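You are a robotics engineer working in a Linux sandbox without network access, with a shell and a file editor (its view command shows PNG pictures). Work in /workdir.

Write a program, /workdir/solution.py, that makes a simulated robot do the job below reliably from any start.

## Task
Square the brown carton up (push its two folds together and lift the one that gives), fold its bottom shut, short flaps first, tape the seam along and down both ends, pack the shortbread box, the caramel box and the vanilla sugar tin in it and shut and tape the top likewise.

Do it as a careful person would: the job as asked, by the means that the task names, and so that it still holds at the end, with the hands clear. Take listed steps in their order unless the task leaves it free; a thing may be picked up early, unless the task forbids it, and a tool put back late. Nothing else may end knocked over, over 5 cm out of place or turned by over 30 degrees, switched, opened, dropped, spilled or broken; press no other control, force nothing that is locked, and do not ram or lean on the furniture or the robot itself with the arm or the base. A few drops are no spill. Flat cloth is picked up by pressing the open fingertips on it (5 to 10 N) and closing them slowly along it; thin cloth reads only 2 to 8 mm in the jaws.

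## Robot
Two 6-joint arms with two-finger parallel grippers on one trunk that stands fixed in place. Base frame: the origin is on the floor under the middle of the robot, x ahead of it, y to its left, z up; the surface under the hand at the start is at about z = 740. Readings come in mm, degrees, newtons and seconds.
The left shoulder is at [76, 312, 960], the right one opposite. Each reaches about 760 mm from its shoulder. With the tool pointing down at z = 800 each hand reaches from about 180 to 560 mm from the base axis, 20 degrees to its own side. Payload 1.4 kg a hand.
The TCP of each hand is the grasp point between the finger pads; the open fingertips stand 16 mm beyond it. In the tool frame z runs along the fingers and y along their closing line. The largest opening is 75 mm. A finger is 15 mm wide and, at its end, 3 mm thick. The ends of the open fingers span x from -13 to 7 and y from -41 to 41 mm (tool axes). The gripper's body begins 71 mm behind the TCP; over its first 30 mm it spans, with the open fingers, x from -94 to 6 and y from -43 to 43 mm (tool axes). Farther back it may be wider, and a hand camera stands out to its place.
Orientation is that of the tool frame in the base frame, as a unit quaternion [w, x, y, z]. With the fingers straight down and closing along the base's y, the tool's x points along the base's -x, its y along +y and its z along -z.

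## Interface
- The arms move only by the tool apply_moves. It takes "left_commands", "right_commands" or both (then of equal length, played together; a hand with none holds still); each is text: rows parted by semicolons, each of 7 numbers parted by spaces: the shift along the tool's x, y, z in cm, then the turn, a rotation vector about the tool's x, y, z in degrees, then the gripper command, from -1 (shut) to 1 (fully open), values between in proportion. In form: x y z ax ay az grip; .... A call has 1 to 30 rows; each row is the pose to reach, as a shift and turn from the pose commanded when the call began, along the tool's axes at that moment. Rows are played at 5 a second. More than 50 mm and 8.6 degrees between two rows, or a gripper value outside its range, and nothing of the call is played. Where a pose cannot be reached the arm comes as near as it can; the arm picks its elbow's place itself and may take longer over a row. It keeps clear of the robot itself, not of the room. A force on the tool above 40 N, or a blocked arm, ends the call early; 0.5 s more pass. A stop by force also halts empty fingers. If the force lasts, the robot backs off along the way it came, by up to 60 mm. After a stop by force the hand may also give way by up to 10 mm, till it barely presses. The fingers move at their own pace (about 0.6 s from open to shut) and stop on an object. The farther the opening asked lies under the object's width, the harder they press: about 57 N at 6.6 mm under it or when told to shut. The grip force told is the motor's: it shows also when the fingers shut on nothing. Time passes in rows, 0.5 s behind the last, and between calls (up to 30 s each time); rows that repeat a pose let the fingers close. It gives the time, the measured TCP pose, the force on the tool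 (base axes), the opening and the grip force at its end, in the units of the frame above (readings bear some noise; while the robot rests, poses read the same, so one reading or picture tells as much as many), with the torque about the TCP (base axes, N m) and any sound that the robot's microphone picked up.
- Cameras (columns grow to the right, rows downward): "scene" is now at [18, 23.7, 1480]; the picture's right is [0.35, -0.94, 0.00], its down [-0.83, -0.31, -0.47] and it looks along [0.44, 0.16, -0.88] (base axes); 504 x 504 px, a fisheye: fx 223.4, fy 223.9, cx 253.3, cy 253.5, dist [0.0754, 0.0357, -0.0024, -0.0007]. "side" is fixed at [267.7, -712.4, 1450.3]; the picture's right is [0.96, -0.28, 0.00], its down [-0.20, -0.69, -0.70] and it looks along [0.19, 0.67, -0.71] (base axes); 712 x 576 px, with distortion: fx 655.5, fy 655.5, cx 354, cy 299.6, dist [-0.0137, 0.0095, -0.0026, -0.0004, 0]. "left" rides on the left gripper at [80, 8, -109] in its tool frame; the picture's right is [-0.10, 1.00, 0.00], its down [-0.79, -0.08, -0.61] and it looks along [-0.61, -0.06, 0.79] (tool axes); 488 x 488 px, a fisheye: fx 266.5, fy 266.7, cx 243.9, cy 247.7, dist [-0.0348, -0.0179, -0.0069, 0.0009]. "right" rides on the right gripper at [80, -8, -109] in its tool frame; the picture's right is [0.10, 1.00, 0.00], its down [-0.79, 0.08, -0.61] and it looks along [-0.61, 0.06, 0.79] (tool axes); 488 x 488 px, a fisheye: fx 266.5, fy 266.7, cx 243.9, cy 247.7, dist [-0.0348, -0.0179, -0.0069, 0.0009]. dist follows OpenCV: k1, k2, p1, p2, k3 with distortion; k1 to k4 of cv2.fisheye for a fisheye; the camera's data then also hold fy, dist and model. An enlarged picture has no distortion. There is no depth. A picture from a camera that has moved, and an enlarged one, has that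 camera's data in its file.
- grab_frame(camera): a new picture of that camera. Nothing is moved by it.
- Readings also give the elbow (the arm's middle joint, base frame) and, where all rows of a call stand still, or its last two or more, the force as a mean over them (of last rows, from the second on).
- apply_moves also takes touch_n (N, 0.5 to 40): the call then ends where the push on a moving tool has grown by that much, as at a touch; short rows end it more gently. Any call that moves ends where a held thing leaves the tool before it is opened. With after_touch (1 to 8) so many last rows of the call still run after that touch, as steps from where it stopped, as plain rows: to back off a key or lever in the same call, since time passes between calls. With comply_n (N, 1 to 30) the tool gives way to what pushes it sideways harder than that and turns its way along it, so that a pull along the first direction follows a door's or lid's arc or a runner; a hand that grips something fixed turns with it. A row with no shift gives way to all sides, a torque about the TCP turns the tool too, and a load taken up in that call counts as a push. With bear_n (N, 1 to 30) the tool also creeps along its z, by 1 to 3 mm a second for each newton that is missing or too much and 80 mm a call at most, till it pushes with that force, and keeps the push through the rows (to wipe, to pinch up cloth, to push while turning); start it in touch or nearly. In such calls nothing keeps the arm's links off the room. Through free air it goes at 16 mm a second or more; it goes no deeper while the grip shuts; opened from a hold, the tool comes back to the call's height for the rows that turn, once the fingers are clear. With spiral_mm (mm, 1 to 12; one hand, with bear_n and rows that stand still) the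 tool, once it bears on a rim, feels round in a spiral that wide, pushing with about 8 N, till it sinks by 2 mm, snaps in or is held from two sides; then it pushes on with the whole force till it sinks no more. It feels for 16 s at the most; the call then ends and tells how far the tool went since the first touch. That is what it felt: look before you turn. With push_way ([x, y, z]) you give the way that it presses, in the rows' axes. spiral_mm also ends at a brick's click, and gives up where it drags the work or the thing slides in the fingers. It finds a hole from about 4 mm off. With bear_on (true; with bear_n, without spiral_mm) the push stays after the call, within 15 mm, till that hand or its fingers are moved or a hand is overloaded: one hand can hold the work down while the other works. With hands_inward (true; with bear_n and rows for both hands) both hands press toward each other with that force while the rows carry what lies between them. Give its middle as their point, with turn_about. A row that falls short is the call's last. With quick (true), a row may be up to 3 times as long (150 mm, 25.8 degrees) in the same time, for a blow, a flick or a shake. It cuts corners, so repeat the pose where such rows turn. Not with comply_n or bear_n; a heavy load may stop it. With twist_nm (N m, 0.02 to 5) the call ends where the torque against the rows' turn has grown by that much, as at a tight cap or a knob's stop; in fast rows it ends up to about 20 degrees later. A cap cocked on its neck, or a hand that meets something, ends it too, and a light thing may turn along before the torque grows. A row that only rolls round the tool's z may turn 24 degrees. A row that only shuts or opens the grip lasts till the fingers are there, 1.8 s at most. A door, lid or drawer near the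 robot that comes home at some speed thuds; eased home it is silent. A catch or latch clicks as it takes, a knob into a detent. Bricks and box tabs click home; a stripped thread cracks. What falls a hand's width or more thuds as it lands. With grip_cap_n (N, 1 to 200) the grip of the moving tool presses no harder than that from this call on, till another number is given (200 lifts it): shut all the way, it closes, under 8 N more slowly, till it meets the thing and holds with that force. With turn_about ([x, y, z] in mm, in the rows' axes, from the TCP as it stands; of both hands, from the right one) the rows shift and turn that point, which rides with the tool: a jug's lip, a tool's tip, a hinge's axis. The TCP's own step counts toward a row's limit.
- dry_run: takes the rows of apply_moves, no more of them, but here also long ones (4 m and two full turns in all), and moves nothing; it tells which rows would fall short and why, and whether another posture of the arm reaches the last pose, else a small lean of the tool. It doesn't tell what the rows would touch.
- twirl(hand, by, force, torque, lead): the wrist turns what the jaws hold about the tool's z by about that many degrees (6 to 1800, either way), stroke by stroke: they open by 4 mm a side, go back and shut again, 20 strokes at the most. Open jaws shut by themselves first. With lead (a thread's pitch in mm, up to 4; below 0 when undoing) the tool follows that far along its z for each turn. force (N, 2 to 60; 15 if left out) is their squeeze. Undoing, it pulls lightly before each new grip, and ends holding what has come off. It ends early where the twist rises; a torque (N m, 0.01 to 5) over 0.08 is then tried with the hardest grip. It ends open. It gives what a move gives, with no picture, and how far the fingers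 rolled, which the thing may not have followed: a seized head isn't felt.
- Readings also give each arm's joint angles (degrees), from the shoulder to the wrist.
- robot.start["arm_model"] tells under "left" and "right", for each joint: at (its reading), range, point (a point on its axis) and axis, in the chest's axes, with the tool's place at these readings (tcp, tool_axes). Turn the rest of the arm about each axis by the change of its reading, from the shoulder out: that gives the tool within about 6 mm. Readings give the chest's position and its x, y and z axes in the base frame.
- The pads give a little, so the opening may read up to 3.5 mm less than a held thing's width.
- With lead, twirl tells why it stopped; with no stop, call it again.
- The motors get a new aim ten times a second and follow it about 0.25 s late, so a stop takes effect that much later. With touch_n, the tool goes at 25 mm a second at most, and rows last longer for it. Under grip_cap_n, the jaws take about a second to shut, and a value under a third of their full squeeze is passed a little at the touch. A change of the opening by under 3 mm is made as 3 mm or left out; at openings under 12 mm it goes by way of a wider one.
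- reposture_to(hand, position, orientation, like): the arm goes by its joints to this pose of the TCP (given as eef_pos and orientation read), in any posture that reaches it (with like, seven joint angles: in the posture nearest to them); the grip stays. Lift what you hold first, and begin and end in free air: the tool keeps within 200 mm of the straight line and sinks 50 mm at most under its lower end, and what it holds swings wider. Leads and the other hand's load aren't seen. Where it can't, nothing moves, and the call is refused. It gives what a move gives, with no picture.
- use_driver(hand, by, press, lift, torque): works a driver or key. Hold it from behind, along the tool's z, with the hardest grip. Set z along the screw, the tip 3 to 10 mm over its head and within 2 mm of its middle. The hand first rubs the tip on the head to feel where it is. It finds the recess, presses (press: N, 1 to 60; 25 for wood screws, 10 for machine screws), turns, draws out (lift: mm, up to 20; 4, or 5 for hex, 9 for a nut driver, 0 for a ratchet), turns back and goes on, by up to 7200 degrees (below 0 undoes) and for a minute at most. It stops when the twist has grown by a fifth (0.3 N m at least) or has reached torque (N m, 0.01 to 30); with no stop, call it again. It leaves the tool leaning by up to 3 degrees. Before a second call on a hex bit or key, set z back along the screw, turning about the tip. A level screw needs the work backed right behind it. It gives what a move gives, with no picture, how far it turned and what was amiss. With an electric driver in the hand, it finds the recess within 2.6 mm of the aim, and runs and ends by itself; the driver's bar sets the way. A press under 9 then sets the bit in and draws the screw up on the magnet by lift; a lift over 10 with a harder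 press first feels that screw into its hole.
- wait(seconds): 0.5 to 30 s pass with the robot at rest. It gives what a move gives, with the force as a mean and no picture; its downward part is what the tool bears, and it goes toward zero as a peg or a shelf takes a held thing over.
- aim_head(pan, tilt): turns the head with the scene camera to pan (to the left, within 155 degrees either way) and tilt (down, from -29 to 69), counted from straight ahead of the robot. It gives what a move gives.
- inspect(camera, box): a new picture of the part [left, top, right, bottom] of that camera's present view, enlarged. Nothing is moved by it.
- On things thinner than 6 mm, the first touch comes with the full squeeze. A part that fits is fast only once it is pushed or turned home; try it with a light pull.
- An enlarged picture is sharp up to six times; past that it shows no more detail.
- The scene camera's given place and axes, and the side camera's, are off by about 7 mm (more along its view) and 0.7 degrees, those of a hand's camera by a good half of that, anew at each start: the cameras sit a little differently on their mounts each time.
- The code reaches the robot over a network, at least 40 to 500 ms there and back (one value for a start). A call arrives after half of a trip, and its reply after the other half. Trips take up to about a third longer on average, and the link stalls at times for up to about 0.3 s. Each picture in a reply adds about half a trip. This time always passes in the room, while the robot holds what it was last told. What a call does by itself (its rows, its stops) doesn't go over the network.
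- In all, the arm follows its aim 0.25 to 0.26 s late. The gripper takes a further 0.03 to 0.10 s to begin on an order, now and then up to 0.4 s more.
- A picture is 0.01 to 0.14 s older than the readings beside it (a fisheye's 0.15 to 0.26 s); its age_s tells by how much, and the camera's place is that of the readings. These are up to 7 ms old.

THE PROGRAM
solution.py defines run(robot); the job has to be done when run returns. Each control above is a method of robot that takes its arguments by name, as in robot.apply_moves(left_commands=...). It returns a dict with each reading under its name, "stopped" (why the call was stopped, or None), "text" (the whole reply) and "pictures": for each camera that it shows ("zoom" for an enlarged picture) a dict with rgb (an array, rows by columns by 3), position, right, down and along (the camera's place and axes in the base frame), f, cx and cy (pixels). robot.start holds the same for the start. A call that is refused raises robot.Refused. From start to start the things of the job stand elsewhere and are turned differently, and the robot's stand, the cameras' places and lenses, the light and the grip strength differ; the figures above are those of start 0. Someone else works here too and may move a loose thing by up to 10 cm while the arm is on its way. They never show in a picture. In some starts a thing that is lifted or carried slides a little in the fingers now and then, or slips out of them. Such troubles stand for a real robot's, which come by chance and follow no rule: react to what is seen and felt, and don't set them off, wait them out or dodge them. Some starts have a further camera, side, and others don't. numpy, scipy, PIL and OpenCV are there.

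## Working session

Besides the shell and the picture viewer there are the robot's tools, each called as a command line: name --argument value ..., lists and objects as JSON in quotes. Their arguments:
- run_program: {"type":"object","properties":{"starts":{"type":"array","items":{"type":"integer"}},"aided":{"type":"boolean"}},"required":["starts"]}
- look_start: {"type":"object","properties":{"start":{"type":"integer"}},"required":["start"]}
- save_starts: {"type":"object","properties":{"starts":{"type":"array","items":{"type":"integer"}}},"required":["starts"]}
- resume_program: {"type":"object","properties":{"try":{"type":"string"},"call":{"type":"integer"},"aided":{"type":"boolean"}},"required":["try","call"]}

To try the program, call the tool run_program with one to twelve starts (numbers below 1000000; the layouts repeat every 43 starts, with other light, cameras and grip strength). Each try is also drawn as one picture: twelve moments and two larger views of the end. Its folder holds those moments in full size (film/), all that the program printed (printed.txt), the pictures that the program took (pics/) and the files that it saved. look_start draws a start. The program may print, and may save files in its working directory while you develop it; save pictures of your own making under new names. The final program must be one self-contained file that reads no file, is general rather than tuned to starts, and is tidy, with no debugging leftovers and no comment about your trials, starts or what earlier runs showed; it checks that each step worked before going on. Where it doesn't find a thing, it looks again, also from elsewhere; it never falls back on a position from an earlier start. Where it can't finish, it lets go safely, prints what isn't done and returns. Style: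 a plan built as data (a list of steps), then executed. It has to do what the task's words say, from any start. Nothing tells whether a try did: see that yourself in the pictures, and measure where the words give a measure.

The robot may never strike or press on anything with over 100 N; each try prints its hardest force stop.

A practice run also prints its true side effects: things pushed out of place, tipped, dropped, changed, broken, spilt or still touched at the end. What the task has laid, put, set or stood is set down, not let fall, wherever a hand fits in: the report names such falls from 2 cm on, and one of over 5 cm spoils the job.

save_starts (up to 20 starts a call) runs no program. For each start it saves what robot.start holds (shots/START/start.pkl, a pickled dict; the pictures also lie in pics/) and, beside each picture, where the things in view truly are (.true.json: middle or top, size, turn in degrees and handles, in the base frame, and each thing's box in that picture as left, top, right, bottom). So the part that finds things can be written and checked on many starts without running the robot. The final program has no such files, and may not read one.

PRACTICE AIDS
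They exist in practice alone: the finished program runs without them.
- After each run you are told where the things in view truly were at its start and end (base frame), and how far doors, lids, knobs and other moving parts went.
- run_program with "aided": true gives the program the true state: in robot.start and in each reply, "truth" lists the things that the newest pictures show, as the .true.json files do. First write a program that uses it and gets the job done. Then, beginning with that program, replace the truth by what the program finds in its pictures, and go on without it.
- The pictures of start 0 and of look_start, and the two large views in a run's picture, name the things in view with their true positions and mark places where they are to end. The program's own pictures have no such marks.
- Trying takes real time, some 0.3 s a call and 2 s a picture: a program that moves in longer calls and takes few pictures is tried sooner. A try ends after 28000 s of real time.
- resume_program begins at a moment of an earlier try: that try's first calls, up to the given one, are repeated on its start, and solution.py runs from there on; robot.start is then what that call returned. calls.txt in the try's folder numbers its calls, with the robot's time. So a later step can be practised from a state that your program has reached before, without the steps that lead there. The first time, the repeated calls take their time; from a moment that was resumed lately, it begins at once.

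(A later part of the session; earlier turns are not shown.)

run_program --starts '[0,2,14,4]' --aided true

```text
start 0: the program ran to its end; ended at 1508 s after 528 calls; force stops 1, the hardest at 40 N; side effects: none; picture: runs/110_start0/film.png
truly, at the start (base frame, mm): brown carton middle [430.0, -99.0, 742.0], turned -92.0 degrees; shortbread box middle [607.0, 149.0, 769.0], turned 58.0 degrees; brown carton inside top [385.0, -97.0, 818.0], turned -92.0 degrees; caramel box middle [517.0, 203.0, 766.0], turned 62.0 degrees; vanilla sugar tin middle [431.0, 266.0, 768.0], turned 66.0 degrees; brown carton front bottom flap middle [341.0, -95.0, 742.0], turned to 0.0 degrees (shut 90.0, open 0.0); brown carton left bottom flap middle [346.0, -60.0, 748.0], turned to 0.0 degrees (shut 90.0, open 0.0); brown carton back bottom flap middle [334.0, -245.0, 751.0], turned to 0.0 degrees (shut 90.0, open 0.0); brown carton left wall middle [431.0, -64.0, 748.0], turned to 2.0 degrees (shut 90.0, open 0.0); brown carton right bottom flap middle [337.0, -280.0, 744.0], turned to -0.0 degrees (shut 90.0, open 0.0); brown carton back wall middle [423.0, -249.0, 751.0], turned to 178.0 degrees (shut 90.0, open 0.0); brown carton right wall middle [421.0, -284.0, 744.0], turned to 2.0 degrees (shut 90.0, open 0.0); brown carton left top flap middle [516.0, -67.0, 748.0], turned to 0.0 degrees (shut 90.0, open 0.0); brown carton front top flap middle [518.0, -103.0, 742.0], turned to 0.0 degrees (shut 90.0, open 0.0); brown carton back top flap middle [512.0, -252.0, 751.0], turned to 0.0 degrees (shut 90.0, open 0.0); brown carton right top flap middle [506.0, -287.0, 744.0], turned to -0.0 degrees (shut 90.0, open 0.0)
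truly, at the end (base frame, mm): brown carton middle [538.0, -89.0, 792.0], turned -46.0 degrees; shortbread box middle [452.0, -174.0, 767.0], turned -50.0 degrees; brown carton inside top [482.0, -142.0, 748.0], turned -46.0 degrees; caramel box middle [509.0, -123.0, 765.0], turned -46.0 degrees; vanilla sugar tin middle [478.0, -149.0, 805.0], turned -137.0 degrees; red tape gun middle [484.0, -570.0, 778.0], turned -7.0 degrees; tape board middle [497.0, -572.0, 744.0], turned -102.0 degrees
truly, parts that move: brown carton front bottom flap turns from 90 (shut) to 0 (open) degrees: 0 at the start, -1.5 to 90.3 on the way, 90 at the end; brown carton left bottom flap turns from 90 (shut) to 0 (open) degrees: 0 at the start, 0 to 139.1 on the way, 89.7 at the end; brown carton back bottom flap turns from 90 (shut) to 0 (open) degrees: 0 at the start, -30.3 to 90.3 on the way, 90 at the end; brown carton left wall turns from 90 (shut) to 0 (open) degrees: 2 at the start, 2 to 132 on the way, 90.2 at the end; brown carton right bottom flap turns from 90 (shut) to 0 (open) degrees: -0 at the start, -0 to 134.1 on the way, 89.7 at the end; brown carton back wall turns from 90 (shut) to 0 (open) degrees: 178 at the start, 48 to 178 on the way, 89.8 at the end; brown carton right wall turns from 90 (shut) to 0 (open) degrees: 2 at the start, 2 to 132 on the way, 90.2 at the end; brown carton left top flap turns from 90 (shut) to 0 (open) degrees: 0 at the start, 0 to 126.3 on the way, 90 at the end
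0] call 448 t 1275 cpu 60
  plan folding ('9', ('right', 45, 15, 17))
  plan folding ('11', ('right', 105, 30, 22))
  see carton (515 -125 134) sc 0.30 sk90  err (-1.3 2.9 0.3)
  see carton (513 -126 134) sc 0.37 sk90  err (-2.6 2.8 0.0)
   rest (87, 51, 81, 54) 90
 <> c(571 -75 792) y-45 t90 bb=90 fb=90 lb=90 rb=90 bt=51 ft=53 lt=87 rt=87 lw=90 
== 19 tape the top along and down both ends [0] call 457 t 1324 cpu 61
  plan taping ('2', (15, (60, -20), (0, 60, -55)))
  plan sealing_place [465.0 -150.0 844.0 | x -0.64 0.77 0.00]
  plan towing ('15', ('right', 0, 25))
  see carton (518 -129 134) sc 0.32 sk90  err (2.1 -0.6 -0.0)
  plan towing ('15', ('right', 0, 25))
  see carton (518 -129 134) sc 0.33 sk90  err (2.1 -0.6 -0.0)
  see carton (480 -139 133) sc 0.39 sk90  err (-1.5 2.8 -0.1)
  plan taping ('12', (15, (50, 0), (180, 60, -55)))
  plan taping ('12', (15, (50, 0), (180, 60, -55)))
  see tape gun (455 -564 24) sc 0.55  err (0.0 -0.2 0.0)
  plan parking ('11', ([455.0 -564.2 778.0 | x 0.92 0.40 0.00],))
  see tape gun (454 -564 23) sc 0.68  err (-0.6 -0.2 -0.5)
  plan taping ('12', (15, (50, 0), (180, 60, -55)))
  see carton (480 -139 133) sc 0.34 sk90  err (-1.5 2.8 -0.1)
hold    L(424 -78 844) F(-1 1 16) o24.9
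 <> c(537 -89 792) y-46 t90 bb=90 fb=90 lb=90 rb=90 bt=90 ft=90 lt=90 rt=90 lw=90 
    grip 0.69 moved (10 1)
   ! 483 heard: rip, snap, rip, rip
   roll (-123, -5, 105, 5, 0) rsrr roller(-123 3 -10) slant 106 F(-4 -0 -6)
   roll (-55, 16, 80, 1, 7) rrr roller(-47 3 13) slant 81 F(-1 -1 5)
    grip 0.72 moved (0 0)
   roll (95, 16, 38, 1, 7) rrrrrrrr roller(98 1 12) slant 39 F(-1 -0 2)
    grip 0.73 moved (0 0)
   roll (123, 6, 38, 0, 2)  roller(126 5 -7) slant 39 F(1 -1 -3)
   roll (123, -8, 38, -7, 0) r roller(112 7 -4) slant 36 F(8 -1 -4)
   ! 498 heard: rip, snap, rip
   roll (123, -58, 38, -7, 1) rsr roller(112 10 -58) slant 36 F(6 -2 -3)
   ! 499 heard: snap
   roll (123, -58, 57, -5, 0) s roller(115 1 -53) slant 55 F(5 1 -5)
   roll (160, 40, 55, 0, 0)  roller(157 -1 38) slant 54 F(-1 1 -6)
    grip 0.68 moved (0 1)
  see carton (479 -140 134) sc 0.37 sk90  err (-2.1 1.9 0.1)
   orange [[0.5, 0.97, 0.47], [0.54, 1.28, 0.55]]
== 20 put the tape gun back [0] call 512 t 1484 cpu 68
  see tape gun (453 -568 23) sc 0.62  err (-1.0 -0.5 -0.5)
  see tape gun (461 -565 23) sc 0.62  err (6.6 2.2 0.3)
    grip 0.23 moved (8 12)
  see tape gun (484 -568 -8) sc 0.65  err (0.3 1.5 -0.5)
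== 21 take the hands clear [0] call 528 t 1507 cpu 69
FINISHED

start 2: the program ran to its end; ended at 904 s after 315 calls; force stops 0; side effects: none; picture: runs/110_start2/film.png
truly, at the start (base frame, mm): brown carton middle [352.0, -149.0, 742.0], turned -92.0 degrees; shortbread box middle [535.0, 68.0, 769.0], turned 85.0 degrees; brown carton inside top [307.0, -147.0, 818.0], turned -92.0 degrees; caramel box middle [430.0, 73.0, 766.0], turned 90.0 degrees; vanilla sugar tin middle [325.0, 89.0, 768.0], turned 94.0 degrees; brown carton left bottom flap middle [268.0, -110.0, 748.0], turned to 0.0 degrees (shut 90.0, open 0.0); brown carton front bottom flap middle [263.0, -145.0, 742.0], turned to 0.0 degrees (shut 90.0, open 0.0); brown carton left wall middle [353.0, -114.0, 748.0], turned to 2.0 degrees (shut 90.0, open 0.0); brown carton back bottom flap middle [257.0, -295.0, 751.0], turned to 0.0 degrees (shut 90.0, open 0.0); brown carton back wall middle [345.0, -299.0, 751.0], turned to 178.0 degrees (shut 90.0, open 0.0); brown carton left top flap middle [438.0, -117.0, 748.0], turned to 0.0 degrees (shut 90.0, open 0.0); brown carton front top flap middle [441.0, -153.0, 742.0], turned to 0.0 degrees (shut 90.0, open 0.0); brown carton back top flap middle [434.0, -302.0, 751.0], turned to 0.0 degrees (shut 90.0, open 0.0); sweets board middle [430.0, 73.0, 744.0], turned 90.0 degrees; red tape gun middle [343.0, -512.0, 778.0], turned 4.0 degrees
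truly, at the end (base frame, mm): brown carton middle [237.0, -21.0, 862.0], turned -93.0 degrees; shortbread box middle [534.0, 83.0, 769.0], turned 87.0 degrees; brown carton inside top [324.0, -5.0, 863.0], turned -93.0 degrees; caramel box middle [429.0, 85.0, 766.0], turned 91.0 degrees; vanilla sugar tin middle [317.0, 109.0, 768.0], turned 95.0 degrees; red tape gun middle [340.0, -511.0, 778.0], turned 15.0 degrees; tape board middle [355.0, -514.0, 744.0], turned -91.0 degrees; brown carton right top flap middle [280.0, -134.0, 966.0], turned to 1.4 degrees (shut 90.0, open 0.0)
truly, parts that move: brown carton left bottom flap turns from 90 (shut) to 0 (open) degrees: 0 at the start, -0.1 to 138.2 on the way, 87.4 at the end; brown carton front bottom flap turns from 90 (shut) to 0 (open) degrees: 0 at the start, -1.5 to 79.8 on the way, 45.7 at the end; brown carton left wall turns from 90 (shut) to 0 (open) degrees: 2 at the start, 2 to 131.9 on the way, 90.3 at the end; brown carton back bottom flap turns from 90 (shut) to 0 (open) degrees: 0 at the start, -39.2 to 90.3 on the way, 52.1 at the end; brown carton back wall turns from 90 (shut) to 0 (open) degrees: 178 at the start, 48.1 to 178 on the way, 89.7 at the end; brown carton left top flap turns from 90 (shut) to 0 (open) degrees: 0 at the start, 0 to 2.2 on the way, 1.5 at the end; brown carton front top flap turns from 90 (shut) to 0 (open) degrees: 0 at the start, -4.6 to 16.8 on the way, 1.4 at the end; brown carton back top flap turns from 90 (shut) to 0 (open) degrees: 0 at the start, 0 to 18.8 on the way, 5.9 at the end
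58, 57, -5, 0)  roller(68 27 -50) slant 49 F(1 0 -6)
   roll (123, -58, 68, -5, 0)  roller(64 16 -49) slant 60 F(1 -0 -5)
   roll (160, 40, 55, 0, 0)  roller(158 -2 39) slant 55 F(-1 0 -6)
    grip 0.79 moved (0 0)
TROUBLE the carton was not found @ ['tape', 'find_carton', '_f', 'find']
 <> c(237 -21 862) y-93 t91 bb=52 fb=46 lb=87 rb=87 bt=6 lw=90 
  see carton (375 -49 159) sc 0.29 (retry 0.18) sk90  err (65.4 -1.5 73.4)
== 9 tape the bottom along and down both ends [1] call 260 t 773 cpu 43
   orange [[0.72, 0.48, 0.47], [0.5, 0.57, 0.55]]
  plan taping ('-19', None)
  plan sealing_place [450.0 -170.0 916.5 | x -0.64 0.77 0.00]
  plan towing ('15', ('right', 0, 25))
  see carton (361 -21 160) sc 0.41 (retry 0.19) sk90  err (51.8 26.3 74.5)
  plan towing ('15', ('right', 0, 25))
  see carton (335 -95 160) sc 0.38 (retry 0.23) sk90  err (25.1 -47.6 74.2)
  plan towing ('15', ('right', 0, 25))
  see carton (373 -6 160) sc 0.54 (retry 0.26) sk90  err (63.4 41.9 73.9)
  plan towing ('15', ('right', 0, 25))
  see carton (506 80 178) sc 0.27 (retry 0.14) sk90  err (197.0 127.4 -87.2)
TROUBLE the carton does not stay in its place @ ['tape', 'shift', 'slide', 'approach']
 <> c(237 -21 862) y-93 t91 bb=52 fb=46 lb=87 rb=87 bt=6 lw=90 
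  see carton (566 78 178) sc 0.28 (retry 0.27) sk90  err (256.7 125.5 -88.0)
== 9 tape the bottom along and down both ends [2] call 295 t 857 cpu 50
   orange [[0.67, 0.72, 0.7], [0.38, -0.65, -0.64]]
  plan taping ('-50', None)
  plan sealing_place [450.0 -170.0 916.5 | x -0.64 0.77 0.00]
  plan towing ('15', ('right', -25, 55))
  see carton (535 79 178) sc 0.29 (retry 0.23) sk90  err (225.6 126.1 -87.8)
  plan towing ('15', ('right', -25, 55))
  see carton (623 75 178) sc 0.29 (retry 0.22) sk90  err (313.8 122.2 -87.5)
  plan towing ('-50', ('right', 0, 25))
TROUBLE the carton is out of reach @ ['tape', 'shift', 'slide', 'approach', 'plan']
 <> c(237 -21 862) y-93 t91 bb=52 fb=46 lb=87 rb=87 bt=6 lw=90 
  see carton (649 74 177) sc 0.30 sk90  err (339.7 121.2 -88.2)
== 9 tape the bottom along and down both ends [3] call 309 t 894 cpu 53
   orange [[0.76, 0.76, 0.75], [0.75, 0.72, 0.72]]
  plan taping ('-50', None)
  plan sealing_place [450.0 -170.0 916.5 | x -0.64 0.77 0.00]
  plan towing ('-50', ('right', 0, 25))
TROUBLE the carton is out of reach @ ['tape', 'shift', 'slide', 'approach', 'plan']
 <> c(237 -21 862) y-93 t91 bb=52 fb=46 lb=87 rb=87 bt=6 lw=90 
  see carton (658 73 177) sc 0.30 sk90  err (348.6 120.6 -88.2)
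GAVE UP

start 14: the program ran to its end; ended at 881 s after 287 calls; force stops 0; side effects: none; picture: runs/110_start14/film.png
truly, at the start (base frame, mm): brown carton middle [395.0, -8.0, 742.0], turned -102.0 degrees; shortbread box middle [574.0, 362.0, 769.0], turned 119.0 degrees; brown carton inside top [352.0, 1.0, 818.0], turned -102.0 degrees; caramel box middle [483.0, 309.0, 766.0], turned 123.0 degrees; vanilla sugar tin middle [387.0, 264.0, 768.0], turned 127.0 degrees; brown carton back bottom flap middle [277.0, -137.0, 751.0], turned to 0.0 degrees (shut 90.0, open 0.0); brown carton front bottom flap middle [308.0, 10.0, 742.0], turned to 0.0 degrees (shut 90.0, open 0.0); brown carton left bottom flap middle [320.0, 44.0, 748.0], turned to 0.0 degrees (shut 90.0, open 0.0); brown carton back wall middle [364.0, -155.0, 751.0], turned to 178.0 degrees (shut 90.0, open 0.0); brown carton left wall middle [403.0, 26.0, 748.0], turned to 2.0 degrees (shut 90.0, open 0.0); brown carton back top flap middle [451.0, -173.0, 751.0], turned to 0.0 degrees (shut 90.0, open 0.0); sweets board middle [483.0, 309.0, 744.0], turned 123.0 degrees; brown carton front top flap middle [482.0, -27.0, 742.0], turned to 0.0 degrees (shut 90.0, open 0.0); brown carton left top flap middle [486.0, 8.0, 748.0], turned to 0.0 degrees (shut 90.0, open 0.0); red tape gun middle [395.0, -393.0, 778.0], turned 1.0 degrees; tape board middle [407.0, -396.0, 744.0], turned -94.0 degrees
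truly, at the end (base frame, mm): brown carton middle [463.0, -117.0, 742.0], turned -55.0 degrees; shortbread box middle [574.0, 362.0, 769.0], turned 119.0 degrees; brown carton inside top [426.0, -142.0, 818.0], turned -55.0 degrees; caramel box middle [483.0, 309.0, 766.0], turned 123.0 degrees; vanilla sugar tin middle [387.0, 264.0, 768.0], turned 127.0 degrees; red tape gun middle [395.0, -393.0, 778.0], turned 1.0 degrees; tape board middle [407.0, -396.0, 744.0], turned -94.0 degrees
truly, parts that move: brown carton back bottom flap turns from 90 (shut) to 0 (open) degrees: 0 at the start, -37.4 to 90.3 on the way, 52.7 at the end; brown carton front bottom flap turns from 90 (shut) to 0 (open) degrees: 0 at the start, -1.5 to 90.3 on the way, 51.6 at the end; brown carton left bottom flap turns from 90 (shut) to 0 (open) degrees: 0 at the start, 0 to 126.2 on the way, 88.7 at the end; brown carton back wall turns from 90 (shut) to 0 (open) degrees: 178 at the start, 46.2 to 178 on the way, 92.6 at the end; brown carton left wall turns from 90 (shut) to 0 (open) degrees: 2 at the start, 2 to 133.8 on the way, 87.4 at the end; brown carton back top flap turns from 90 (shut) to 0 (open) degrees: 0 at the start, 0 to 19.6 on the way, 6.8 at the end; brown carton front top flap turns from 90 (shut) to 0 (open) degrees: 0 at the start, -17.2 to 13.2 on the way, 5.7 at the end; brown carton left top flap turns from 90 (shut) to 0 (open) degrees: 0 at the start, -2.1 to 1.1 on the way, -1.4 at the end
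.77 0.00]
  plan towing ('15', ('right', 0, 25))
  see carton (516 -78 122) sc 0.36 sk90  err (0.2 0.7 0.3)
  plan towing ('15', ('right', 0, 25))
  see carton (516 -77 122) sc 0.37 sk90  err (0.2 1.5 0.6)
  see carton (515 -73 121) sc 0.38 sk90  err (-2.2 5.2 0.6)
  plan taping ('-33', (15, (50, 0), (180, 72, -40)))
TROUBLE the carton is out of reach @ ['tape', 'shift']
 <> c(450 -115 866) y-59 t90 bb=53 fb=53 lb=89 rb=89 bt=8 ft=5 lw=88 
  see carton (517 -78 121) sc 0.38 sk90  err (-0.0 -0.1 0.3)
== 9 tape the bottom along and down both ends [2] call 234 t 714 cpu 44
   orange [[0.28, 0.41, 0.42], [0.6, 0.55, 0.5]]
  plan taping ('-35', (5, (50, 0), (180, 72, -40)))
  plan sealing_place [450.0 -150.0 916.5 | x -0.64 0.77 0.00]
  plan towing ('15', ('right', 0, 25))
  see carton (517 -78 121) sc 0.36 sk90  err (-0.5 0.5 0.1)
  see carton (511 -75 129) sc 0.41 sk90  err (2.2 7.1 3.4)
  plan taping ('-10', (5, (50, 0), (180, 60, -40)))
  plan sealing_place [450.0 -150.0 916.5 | x -0.64 0.77 0.00]
  plan towing ('15', ('right', 0, 25))
  see carton (511 -76 129) sc 0.36 sk90  err (2.2 5.7 2.8)
  see carton (514 -66 123) sc 0.39 sk90  err (-0.4 7.1 1.7)
  plan taping ('-28', (5, (50, 0), (180, 60, -40)))
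  plan sealing_place [450.0 -150.0 916.5 | x -0.64 0.77 0.00]
  plan towing ('15', ('right', 0, 25))
  see carton (514 -66 123) sc 0.35 sk90  err (-0.4 7.1 1.7)
  see carton (511 -66 126) sc 0.41 sk90  err (0.8 9.4 3.0)
  plan taping ('-17', (5, (60, -20), (180, 60, -40)))
TROUBLE the carton is out of reach @ ['tape', 'shift']
 <> c(447 -109 866) y-54 t90 bb=53 fb=53 lb=89 rb=89 bt=8 ft=6 lw=88 
  see carton (511 -67 126) sc 0.39 sk90  err (0.2 8.2 2.7)
== 9 tape the bottom along and down both ends [3] call 258 t 793 cpu 49
   orange [[0.31, 0.38, 0.42], [0.51, 0.5, 0.5]]
  plan taping ('-17', (5, (60, -20), (180, 60, -40)))
  plan sealing_place [450.0 -150.0 916.5 | x -0.64 0.77 0.00]
  plan towing ('15', ('right', 0, 25))
  see carton (511 -66 126) sc 0.36 sk90  err (-0.8 0.8 0.1)
  see carton (509 -60 129) sc 0.41 sk90  err (0.3 6.3 2.3)
  plan taping ('-10', (15, (50, 0), (180, 60, -40)))
  plan sealing_place [450.0 -150.0 916.5 | x -0.64 0.77 0.00]
  plan towing ('15', ('right', 0, 25))
  see carton (510 -60 128) sc 0.36 sk90  err (0.9 5.6 2.0)
TROUBLE the carton was not found @ ['tape', 'shift', 'slide', 'find_carton', '_f', 'find']
 <> c(463 -117 742) y-55 t0 bb=53 fb=52 lb=89 rb=89 bt=7 ft=6 lw=87 
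TROUBLE in recover the carton was not found
GAVE UP

start 4: the program ran to its end; ended at 874 s after 310 calls; force stops 0; side effects: none; picture: runs/110_start4/film.png
truly, at the start (base frame, mm): brown carton middle [493.0, -157.0, 742.0], turned -79.0 degrees; shortbread box middle [607.0, 74.0, 769.0], turned 62.0 degrees; brown carton inside top [449.0, -165.0, 818.0], turned -79.0 degrees; caramel box middle [513.0, 122.0, 766.0], turned 66.0 degrees; vanilla sugar tin middle [423.0, 178.0, 768.0], turned 70.0 degrees; brown carton left bottom flap middle [403.0, -138.0, 748.0], turned to 0.0 degrees (shut 90.0, open 0.0); brown carton front bottom flap middle [405.0, -174.0, 742.0], turned to 0.0 degrees (shut 90.0, open 0.0); brown carton back bottom flap middle [433.0, -321.0, 751.0], turned to 0.0 degrees (shut 90.0, open 0.0); brown carton left wall middle [486.0, -123.0, 748.0], turned to 2.0 degrees (shut 90.0, open 0.0); brown carton right bottom flap middle [443.0, -355.0, 744.0], turned to -0.0 degrees (shut 90.0, open 0.0); brown carton back wall middle [520.0, -305.0, 751.0], turned to 178.0 degrees (shut 90.0, open 0.0); brown carton right wall middle [527.0, -339.0, 744.0], turned to 2.0 degrees (shut 90.0, open 0.0); brown carton left top flap middle [570.0, -107.0, 748.0], turned to 0.0 degrees (shut 90.0, open 0.0); brown carton front top flap middle [580.0, -141.0, 742.0], turned to 0.0 degrees (shut 90.0, open 0.0); brown carton back top flap middle [607.0, -288.0, 751.0], turned to 0.0 degrees (shut 90.0, open 0.0); brown carton right top flap middle [610.0, -324.0, 744.0], turned to -0.0 degrees (shut 90.0, open 0.0)
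truly, at the end (base frame, mm): brown carton middle [482.0, -155.0, 792.0], turned -79.0 degrees; shortbread box middle [607.0, 74.0, 769.0], turned 62.0 degrees; brown carton inside top [407.0, -169.0, 748.0], turned -79.0 degrees; caramel box middle [513.0, 122.0, 766.0], turned 66.0 degrees; vanilla sugar tin middle [423.0, 178.0, 768.0], turned 70.0 degrees; brown carton right top flap middle [427.0, -278.0, 877.0], turned to 1.5 degrees (shut 90.0, open 0.0); brown carton back top flap middle [332.0, -184.0, 881.0], turned to 1.2 degrees (shut 90.0, open 0.0); brown carton right wall middle [427.0, -279.0, 792.0], turned to 89.5 degrees (shut 90.0, open 0.0); red tape gun middle [527.0, -614.0, 778.0], turned 26.0 degrees; tape board middle [529.0, -619.0, 744.0], turned -78.0 degrees; brown carton back wall middle [331.0, -185.0, 792.0], turned to 90.5 degrees (shut 90.0, open 0.0)
truly, parts that move: brown carton left bottom flap turns from 90 (shut) to 0 (open) degrees: 0 at the start, 0 to 142.4 on the way, 89.9 at the end; brown carton front bottom flap turns from 90 (shut) to 0 (open) degrees: 0 at the start, -1.5 to 90.3 on the way, 90.2 at the end; brown carton back bottom flap turns from 90 (shut) to 0 (open) degrees: 0 at the start, -19.2 to 90.3 on the way, 90 at the end; brown carton left wall turns from 90 (shut) to 0 (open) degrees: 2 at the start, 2 to 133.3 on the way, 89.5 at the end; brown carton right bottom flap turns from 90 (shut) to 0 (open) degrees: -0 at the start, -0 to 135.2 on the way, 89.9 at the end; brown carton back wall turns from 90 (shut) to 0 (open) degrees: 178 at the start, 46.7 to 178 on the way, 90.5 at the end; brown carton right wall turns from 90 (shut) to 0 (open) degrees: 2 at the start, 2 to 133.3 on the way, 89.5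 at the end; brown carton left top flap turns from 90 (shut) to 0 (open) degrees: 0 at the start, 0 to 5.7 on the way, 1.4 at the end
 carton (450 -151 132) sc 0.43 sk90  err (-0.7 1.0 0.1)
  plan clamping ('7', {'right': (0, 35, 75), 'left': (0, 45, 30)})
  plan packing_place [490.0 -180.0 844.0 | x -0.64 0.77 0.00]
  plan rolling ('7', ([420.0 -170.0 740.0 | x 0.98 0.21 0.00], 65))
  plan clamping ('7', {'right': (0, 35, 75), 'left': (30, 45, 45)})
  see carton (449 -151 132) sc 0.46 sk90  err (-1.3 1.0 0.1)
  see carton (434 -168 101) sc 0.39 (retry 0.21) sk90  err (2.6 -0.4 -0.6)
TROUBLE the carton has not rolled over @ ['lay_down']
 <> c(507 -152 792) y-79 t90 bb=90 fb=90 lb=90 rb=90 lw=90 
  see carton (434 -168 101) sc 0.36 sk90  err (2.6 -0.4 0.0)
== 10 roll it on to its side [1] call 265 t 734 cpu 45
  plan clamping ('15', {'right': (0, 45, 45), 'left': (0, 45, 30)})
  plan packing_place [490.0 -180.0 844.0 | x -0.64 0.77 0.00]
  plan rolling ('10', ([420.0 -170.0 740.0 | x 0.98 0.21 0.00], 65))
  plan clamping ('15', {'right': (30, 35, 75), 'left': (0, 45, 45)})
  see carton (434 -168 102) sc 0.33 sk90  err (2.6 -0.4 0.3)
  see carton (411 -171 101) sc 0.35 sk90  err (2.4 -1.6 0.5)
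TROUBLE the carton has not rolled over @ ['lay_down']
 <> c(485 -154 792) y-79 t90 bb=90 fb=90 lb=90 rb=90 lw=90 
  see carton (411 -171 101) sc 0.37 sk90  err (2.4 -1.6 0.5)
== 10 roll it on to its side [2] call 280 t 781 cpu 54
  plan clamping ('12', {'right': (0, 45, 30), 'left': (0, 45, 30)})
  plan packing_place [490.0 -180.0 844.0 | x -0.64 0.77 0.00]
  plan rolling ('10', ([420.0 -170.0 740.0 | x 0.98 0.21 0.00], 65))
  plan clamping ('15', {'right': (30, 35, 75), 'left': (0, 45, 45)})
  see carton (411 -171 101) sc 0.34 sk90  err (2.4 -1.6 0.2)
  see carton (410 -170 101) sc 0.33 sk90  err (2.4 -0.7 0.1)
TROUBLE the carton has not rolled over @ ['lay_down']
 <> c(483 -155 792) y-79 t90 bb=90 fb=90 lb=90 rb=90 lw=90 
  see carton (410 -171 101) sc 0.37 sk90  err (2.4 -1.7 0.6)
== 10 roll it on to its side [3] call 295 t 827 cpu 62
  plan clamping ('12', {'right': (0, 45, 30), 'left': (0, 45, 30)})
  plan packing_place [490.0 -180.0 844.0 | x -0.64 0.77 0.00]
  plan rolling ('10', ([420.0 -170.0 740.0 | x 0.98 0.21 0.00], 65))
  plan clamping ('15', {'right': (30, 35, 75), 'left': (0, 45, 45)})
  see carton (410 -171 101) sc 0.34 sk90  err (2.4 -1.7 0.6)
  see carton (408 -171 101) sc 0.35 sk90  err (1.9 -1.8 0.2)
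TROUBLE the carton has not rolled over @ ['lay_down']
 <> c(482 -155 792) y-79 t90 bb=90 fb=90 lb=90 rb=90 lw=90 
  see carton (408 -171 101) sc 0.38 sk90  err (2.5 -1.8 0.5)
GAVE UP
```

```bash
cd /workdir/dev; cat pr.sh; grep -v "^   sq\|plant" ../runs/110_start2/printed.txt | awk '/^== 9 .*\[1\]/{exit} {print}' | cut -c1-170
```

```text
#!/bin/bash
# pr.sh [N[_start]] [from step] [to step]
d=$(ls -d /workdir/runs/* | sort -t/ -k4 -n | tail -1)
if [ -n "$1" ] && [ "$1" != last ]; then r=${1%_*}; s='*'; [[ $1 == *_* ]] && s=${1#*_}; d=$(ls -d /workdir/runs/$(printf %03d $r)_start$s); fi
for x in $d; do echo $x; awk -v a=${2:-0} -v b=${3:-99} '/^== /{n=$2} n>=a && n<=b' $x/printed.txt | cut -c1-170; done
== 0 calibrate the arms and cameras [0] call 0 t 0 cpu 0
== 1 find the things [0] call 71 t 129 cpu 9
  goods short [np.float64(0.73)] (532 67 769 86) (535 68 769 85)
  goods caram [np.float64(0.7)] (428 72 766 -91) (430 73 766 90)
  goods vanil [np.float64(0.5)] (323 88 768 94) (325 89 768 94)
  see tape gun (338 -502 4) sc 0.80  err (-4.7 9.8 0.2)
  see goods boa (430 74 -90) sc 0.70  
  see gun board (349 -504 -0) sc 0.54  
  see carton (349 -149 -2) sc 0.68 sk2 lying err (-2.7 0.2 -0.1)
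== 2 push the carton's folds together [0] call 84 t 138 cpu 15
  plan squeezing ('0', (0, 14))
  plan squeezing ('-10', (0, 8))
  see carton (350 -149 -2) sc 0.76 sk2 lying err (-2.1 -0.4 -0.2)
  see carton (370 -136 -2) sc 0.68 sk2 lying err (-1.9 -0.7 0.1)
  plan squeezing ('0', (-25, 8))
  plan squeezing ('0', (-25, 8))
  plan squeezing ('0', (-25, 8))
  see carton (370 -136 -2) sc 0.67 sk2 lying err (-1.9 -0.7 0.3)
  see carton (376 -135 -3) sc 0.52 sk36 lying err (-1.5 -1.9 0.0)
== 3 square the carton up [0] call 114 t 226 cpu 18
  plan overturning ('6', (65, -25, 15))
  see carton (377 -130 -3) sc 0.50 sk36 lying err (-0.1 2.8 -0.3)
  see carton (377 -193 -3) sc 0.49 sk90 lying err (-0.6 2.9 -0.4)
== 4 stand it bottom up [0] call 125 t 273 cpu 22
  plan sealing_place [450.0 -170.0 916.5 | x -0.64 0.77 0.00]
  plan raising ('3', ([450.0 -170.0 916.5 | x -0.64 0.77 0.00], 'right', (-1, -30, 30.0), 50, 12))
  see carton (375 -197 -3) sc 0.47 sk90 lying err (-2.7 -0.6 -0.4)
  see carton (473 -141 129) sc 0.37 sk82  err (-3.2 0.7 0.4)
   flaps (2, 0, 4, 6) 82
== 5 fold the bottom's left short flap [0] call 135 t 306 cpu 26
  plan folding ('14', ('right', 0, -15, 22))
  plan folding ('14', ('right', 0, -15, 22))
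  see carton (473 -141 129) sc 0.40 sk82  err (-3.2 0.7 0.2)
  see carton (476 -153 131) sc 0.37 sk86  err (-3.0 0.9 1.0)
   rest (45, 0, 4, 6) 86.0
 <> c(418 -201 866) y-50 t90 bb=2 lb=45 ft=4 lw=88 
  plan folding ('12', ('right', 0, -15, 22))
  plan folding ('12', ('right', 0, -15, 22))
  see carton (475 -155 130) sc 0.39 sk86  err (-3.8 -1.1 0.2)
  see carton (468 -140 131) sc 0.41 sk86  err (-2.3 -0.1 1.1)
   rest (87, 0, 4, 6) 86.0
 <> c(409 -187 866) y-50 t90 bb=2 lb=83 ft=4 lw=88 
== 6 fold the bottom's right short flap [0] call 153 t 406 cpu 28
  plan folding ('12', ('right', -15, 15, 22))
  plan folding ('12', ('right', -15, 15, 22))
  see carton (468 -140 131) sc 0.37 sk86  err (-1.6 -0.1 1.1)
  see carton (479 -152 131) sc 0.33 sk86  err (-0.3 -0.2 0.9)
   rest (87, 0, 87, 6) 86.0
 <> c(418 -199 866) y-50 t90 lb=83 rb=80 ft=5 lw=87 
== 7 fold the bottom's near long flap [0] call 162 t 459 cpu 30
  plan folding ('15', ('right', 0, 45, 22))
  plan folding ('15', ('right', 0, 45, 22))
  see carton (479 -152 131) sc 0.39 sk86  err (0.5 -1.0 0.9)
  see carton (498 -136 135) sc 0.37 sk86  err (-4.2 0.3 1.1)
   rest (87, 48, 87, 6) 86.0
 <> c(445 -188 866) y-47 t90 fb=46 lb=88 rb=85 bt=7 lw=88 
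== 8 fold the bottom's far long flap [0] call 171 t 508 cpu 31
  plan folding ('9', ('right', 60, 15, 17))
  plan folding ('11', ('right', 75, 15, 22))
  see carton (498 -136 134) sc 0.37 sk86  err (-4.1 0.9 0.9)
  see carton (495 -141 134) sc 0.40 sk90  err (-3.8 -0.0 -0.4)
   rest (87, 48, 87, 54) 90
 <> c(444 -194 866) y-46 t90 bb=53 fb=46 lb=87 rb=88 bt=4 lw=90 
== 9 tape the bottom along and down both ends [0] call 180 t 560 cpu 33
  plan taping ('7', (15, (50, 0), (180, 72, -55)))
  plan taping ('7', (15, (50, 0), (180, 72, -55)))
  see tape gun (339 -503 5) sc 0.76  err (-4.1 9.2 0.4)
  plan parking ('11', ([341.0 -509.2 778.0 | x 0.97 0.25 0.00],))
  see tape gun (342 -512 4) sc 0.73  err (-1.4 -0.3 -0.4)
    grip 0.21 moved (5 11)
  see tape gun (342 -512 14) sc 0.73  err (-1.2 -0.9 -0.7)
  plan taping ('7', (15, (50, 0), (180, 72, -55)))
  see carton (501 -141 135) sc 0.37 sk90  err (2.2 -0.0 0.7)
  plan taping ('3', (15, (50, 0), (180, 60, -55)))
  see carton (501 -141 135) sc 0.36 sk90  err (2.2 -0.0 0.5)
hold    L(438 -92 928) F(-2 2 16) o28.2
 <> c(443 -191 866) y-48 t90 bb=53 fb=71 lb=89 rb=88 bt=6 ft=5 lw=89 
    grip 0.80 moved (0 2)
   roll (-123, -5, 105, 5, 0) rr roller(-120 3 -13) slant 107 F(-5 -1 -5)
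   roll (-55, 16, 80, 1, 7)  roller(-112 13 5) slant 74 F(-8 -3 0)
   ! 218 heard: snap
    grip 0.82 moved (1 0)
   roll (95, 16, 38, 1, 7)  roller(113 2 -7) slant 43 F(-1 2 0)
    grip 0.79 moved (0 0)
   roll (123, 6, 38, 0, 2)  roller(121 5 3) slant 39 F(-1 0 -4)
   roll (123, -8, 38, -7, 0)  roller(68 39 17) slant 29 F(0 -1 -4)
   roll (123, -58, 38, -7, 1)  roller(67 25 4) slant 32 F(-1 2 7)
   roll (123, -8, 38, -9, 0)  roller(52 54 22) slant 26 F(1 -2 -3)
   roll (123, -58, 38, -9, 1)  roller(53 40 -13) slant 29 F(-2 -5 2)
   roll (123, -58, 57, -5, 0)  roller(68 27 -50) slant 49 F(1 0 -6)
   roll (123, -58, 68, -5, 0)  roller(64 16 -49) slant 60 F(1 -0 -5)
   roll (160, 40, 55, 0, 0)  roller(158 -2 39) slant 55 F(-1 0 -6)
    grip 0.79 moved (0 0)
TROUBLE the carton was not found @ ['tape', 'find_carton', '_f', 'find']
 <> c(237 -21 862) y-93 t91 bb=52 fb=46 lb=87 rb=87 bt=6 lw=90 
  see carton (375 -49 159) sc 0.29 (retry 0.18) sk90  err (65.4 -1.5 73.4)
```

View /workdir/runs/110_start0/film.png

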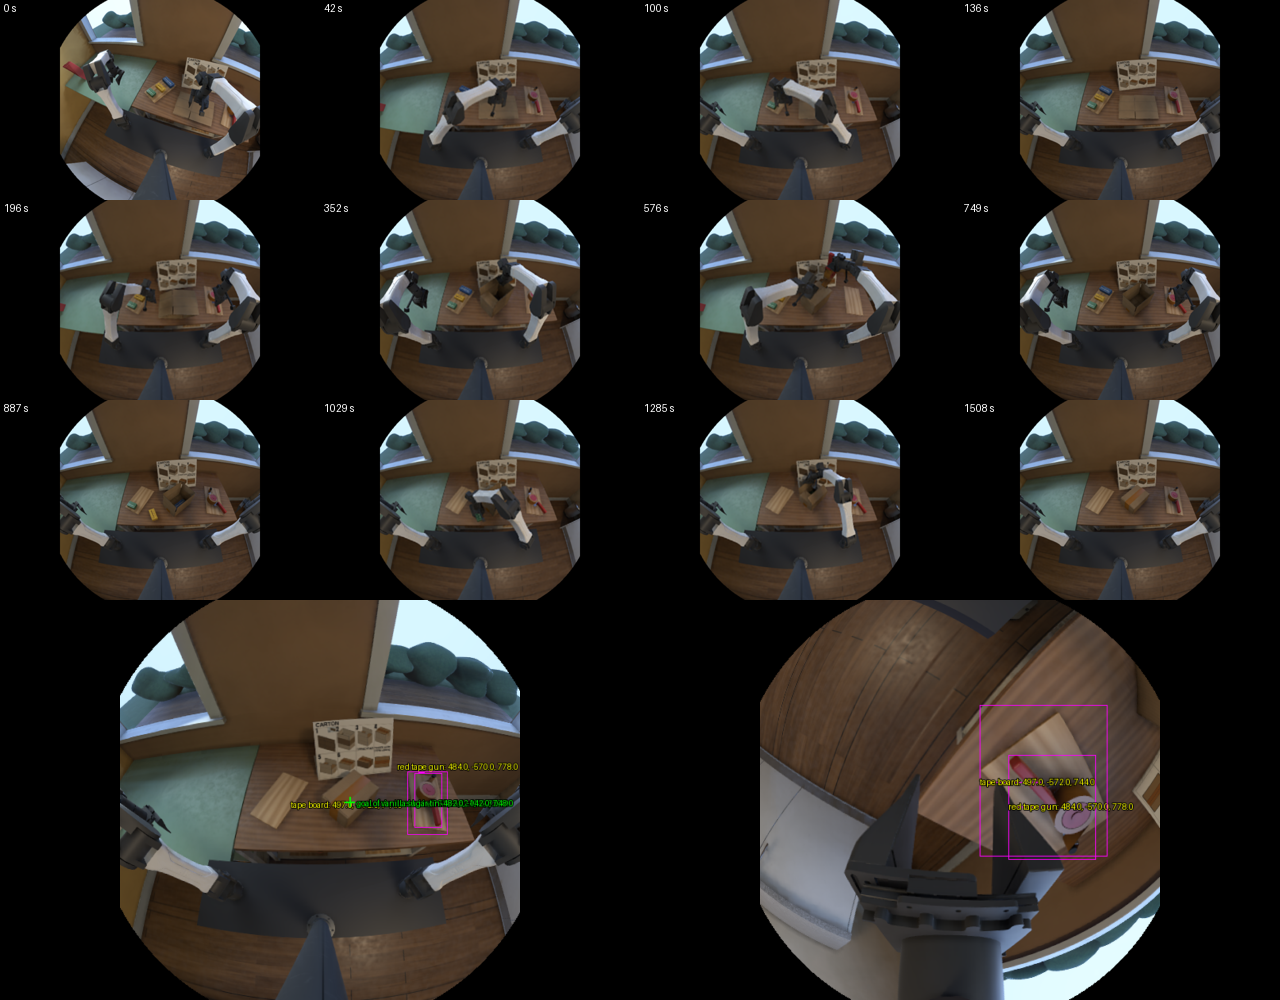

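```bash
cd /workdir/dev; cat sheet.py; ls ../runs/110_start2/pics | grep png | tr '\n' ' '; ls ../runs/110_start2/film; sed -n 205,222p ../runs/110_start2/calls.txt | cut -c1-150
```

```text
#!/usr/bin/env python3
"""sheet.py [run|last] [first] [count] [cols] [width] : contact sheet of a run's pictures -> /tmp/a.png ; prints printed.txt with -p"""
import sys,glob,os
from PIL import Image, ImageDraw
a=sys.argv[1:]
run=sorted(glob.glob('/workdir/runs/*'),key=lambda p:int(os.path.basename(p).split('_')[0]))[-1] if not a or a[0]=='last' else glob.glob('/workdir/runs/%03d_start%s'%(int(a[0].split('_')[0]),(a[0].split('_')+['*'])[1]))[0]
files=[f for f in sorted(glob.glob(run+'/pics/*.png')) if not os.path.basename(f).startswith('000_')]
files=[f for f in files if not os.environ.get('Z') or 'zoom' in f]
sel=a[1] if len(a)>1 else ':'
if ':' in sel:
    lo,hi=sel.split(':'); files=files[int(lo) if lo else None:int(hi) if hi else None]
else:
    files=[f for n in sel.split(',') for f in files if int(os.path.basename(f).split('_')[0])==int(n)]
cols=int(a[2]) if len(a)>2 else 3
w=int(a[3]) if len(a)>3 else 520
ims=[Image.open(f).convert('RGB') for f in files]
h=max(int(w*i.height/i.width) for i in ims)
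W=Image.new('RGB',(w*min(cols,len(ims)),h*((len(ims)+cols-1)//cols)))
for k,(f,i) in enumerate(zip(files,ims)):
    i=i.resize((w,int(w*i.height/i.width)),Image.LANCZOS); ImageDraw.Draw(i).text((3,3),os.path.basename(f),fill=(255,255,0))
    W.paste(i,(w*(k%cols),h*(k//cols)))
W.save('/tmp/a.png'); print(run,len(ims),W.size)
000_left.png 000_right.png 000_scene.png 000_side.png 005_scene.png 006_zoom.png 007_zoom.png 008_zoom.png 012_left.png 016_left.png 019_left.png 023_left.png 027_left.png 031_left.png 035_left.png 039_left.png 042_left.png 046_left.png 053_right.png 057_right.png 060_right.png 064_right.png 068_right.png 072_right.png 076_right.png 080_right.png 083_right.png 087_right.png 094_scene.png 095_scene.png 096_zoom.png 097_scene.png 098_zoom.png 099_scene.png 100_zoom.png 101_zoom.png 102_zoom.png 103_zoom.png 104_zoom.png 108_zoom.png 115_zoom.png 118_zoom.png 141_zoom.png 145_zoom.png 155_zoom.png 158_zoom.png 167_zoom.png 170_zoom.png 178_zoom.png 180_zoom.png 189_zoom.png 191_zoom.png 200_zoom.png 202_zoom.png 211_zoom.png 213_zoom.png 221_zoom.png 222_zoom.png 225_right.png 231_right.png 240_right.png 248_zoom.png 251_zoom.png 257_right.png 265_right.png 272_right.png 287_right.png 293_zoom.png 294_zoom.png 297_right.png 306_zoom.png 307_zoom.png 309_zoom.png 311_zoom.png 314_right.png 317_zoom.png 319_zoom.png 323_right.png 326_zoom.png 328_zoom.png 331_right.png 334_zoom.png 336_zoom.png 343_zoom.png 344_zoom.png 346_zoom.png 348_zoom.png 350_zoom.png 352_zoom.png 358_zoom.png 365_zoom.png 00_0s.png
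01_31s.png
02_73s.png
03_109s.png
04_142s.png
05_195s.png
06_248s.png
07_372s.png
08_550s.png
09_686s.png
10_811s.png
11_904s.png
205 611.9 s inspect
206 618.0 s apply_moves
207 623.3 s apply_moves
208 623.4 s inspect
209 625.5 s apply_moves
210 629.0 s apply_moves
211 631.5 s apply_moves
212 632.5 s apply_moves
213 633.7 s wait
214 633.9 s grab_frame
215 640.6 s apply_moves
216 647.3 s apply_moves
217 650.0 s apply_moves
218 655.2 s apply_moves
219 660.4 s apply_moves
220 661.6 s wait
221 661.8 s grab_frame
222 668.8 s apply_moves
```

```bash
cd /workdir/dev; grep -v "^   sq\|plant" ../runs/110_start14/printed.txt | awk '/^== 9 .*\[1\]/{exit} {print}' | cut -c1-170 | tail -n +10
```

```text
== 2 push the carton's folds together [0] call 84 t 140 cpu 14
  plan squeezing ('15', (0, 8))
  plan squeezing ('15', (0, 8))
  plan squeezing ('15', (0, 8))
  see carton (393 -10 -11) sc 0.56 sk2 lying err (-2.5 -2.3 0.6)
  see carton (400 -2 -13) sc 0.53 sk36 lying err (-0.1 3.7 -0.2)
== 3 square the carton up [0] call 106 t 200 cpu 16
  plan overturning ('5', (100, 25, 35))
  see carton (400 -3 -13) sc 0.52 sk36 lying err (-0.1 3.1 -0.4)
  see carton (380 -95 -14) sc 0.61 sk90 lying err (-0.4 1.9 0.1)
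== 4 stand it bottom up [0] call 118 t 246 cpu 19
  plan sealing_place [450.0 -150.0 916.5 | x -0.64 0.77 0.00]
  plan raising ('11', ([450.0 -150.0 916.5 | x -0.64 0.77 0.00], 'left', (1, -70, 28.0), 50, 0))
  see carton (380 -95 -14) sc 0.65 sk90 lying err (-0.4 1.9 0.1)
  see carton (431 -134 132) sc 0.43 sk78  err (-2.7 1.9 -0.1)
   flaps (2, 0, 0, -8) 78
== 5 fold the bottom's left short flap [0] call 128 t 278 cpu 23
  plan folding ('15', ('right', 0, -15, 22))
  plan folding ('15', ('right', 0, -15, 22))
  see carton (432 -132 132) sc 0.37 sk78  err (-1.2 3.1 0.1)
  see carton (434 -143 129) sc 0.39 sk84  err (-3.6 0.5 1.3)
   rest (75, 0, 0, -8) 84.0
 <> c(375 -188 866) y-52 t90 bb=-9 lb=76 lw=87 
== 6 fold the bottom's right short flap [0] call 137 t 329 cpu 24
  plan folding ('14', ('right', -15, 15, 22))
  plan folding ('14', ('right', -15, 15, 22))
  see carton (435 -143 129) sc 0.39 sk84  err (-2.8 0.5 1.3)
  see carton (440 -148 127) sc 0.47 sk87  err (-1.5 0.0 0.7)
   rest (75, 0, 84, -8) 87.0
 <> c(378 -191 866) y-54 t90 bb=-9 lb=76 rb=82 lw=87 
== 7 fold the bottom's near long flap [0] call 146 t 383 cpu 26
  plan folding ('8', ('right', 0, 45, 22))
  plan folding ('14', ('right', 15, 45, 22))
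  see carton (441 -148 127) sc 0.44 sk87  err (-0.1 0.0 0.7)
  see carton (496 -109 130) sc 0.36 (retry 0.12) sk88  err (-5.1 -0.6 1.9)
   rest (75, 30, 84, -8) 88.5
 <> c(442 -157 866) y-52 t90 bb=-9 fb=28 lb=83 rb=85 bt=9 ft=-5 lw=90 
  plan folding ('13', ('right', 15, 45, 22))
  plan folding ('13', ('right', 15, 45, 22))
  see carton (502 -109 128) sc 0.33 sk88  err (0.4 -0.6 -0.1)
  plan folding ('15', ('right', 30, 45, 22))
  see carton (501 -109 128) sc 0.33 sk88  err (-0.2 -0.6 -0.1)
  see carton (507 -100 128) sc 0.37 sk90  err (-0.8 0.2 -0.1)
   rest (75, 51, 84, -8) 90
 <> c(449 -151 866) y-52 t90 bb=-9 fb=53 lb=85 rb=89 bt=8 ft=-5 lw=92 
== 8 fold the bottom's far long flap [0] call 169 t 496 cpu 31
  plan folding ('8', ('right', 105, 30, 22))
  plan folding ('11', ('right', 165, 45, 17))
  see carton (507 -100 128) sc 0.34 sk90  err (-0.8 0.2 -0.1)
  see carton (501 -98 131) sc 0.40 sk90  err (-2.8 2.2 0.1)
   rest (75, 51, 84, 54) 90
 <> c(445 -150 866) y-49 t90 bb=53 fb=49 lb=87 rb=88 bt=8 lw=90 
== 9 tape the bottom along and down both ends [0] call 178 t 550 cpu 33
  plan taping ('-3', (5, (50, 0), (180, 60, -40)))
  plan sealing_place [450.0 -150.0 916.5 | x -0.64 0.77 0.00]
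  plan towing ('15', ('right', 0, 25))
  see carton (502 -98 132) sc 0.38 sk90  err (-1.5 1.6 0.6)
  see carton (510 -85 129) sc 0.38 sk90  err (0.3 7.1 2.3)
  plan taping ('-11', (25, (50, 0), (180, 60, -40)))
  plan sealing_place [450.0 -150.0 916.5 | x -0.64 0.77 0.00]
  plan towing ('15', ('right', 0, 25))
  see carton (514 -91 128) sc 0.36 sk90  err (4.4 1.1 1.8)
  plan towing ('15', ('right', 0, 25))
  see carton (514 -91 128) sc 0.35 sk90  err (3.8 1.1 1.8)
  see carton (513 -76 123) sc 0.39 sk90  err (-3.0 9.1 1.6)
  plan taping ('-25', (5, (50, 0), (180, 60, -40)))
  plan sealing_place [450.0 -150.0 916.5 | x -0.64 0.77 0.00]
  plan towing ('15', ('right', 0, 25))
  see carton (514 -79 123) sc 0.34 sk90  err (-1.7 6.4 1.2)
  see carton (516 -77 121) sc 0.39 sk90  err (-0.6 0.6 0.3)
  plan taping ('-35', (15, (50, 0), (180, 72, -40)))
TROUBLE the carton is out of reach @ ['tape', 'shift']
 <> c(449 -114 866) y-59 t90 bb=53 fb=53 lb=89 rb=89 bt=8 ft=4 lw=88 
  see carton (516 -77 121) sc 0.38 sk90  err (-0.6 0.6 0.3)
```

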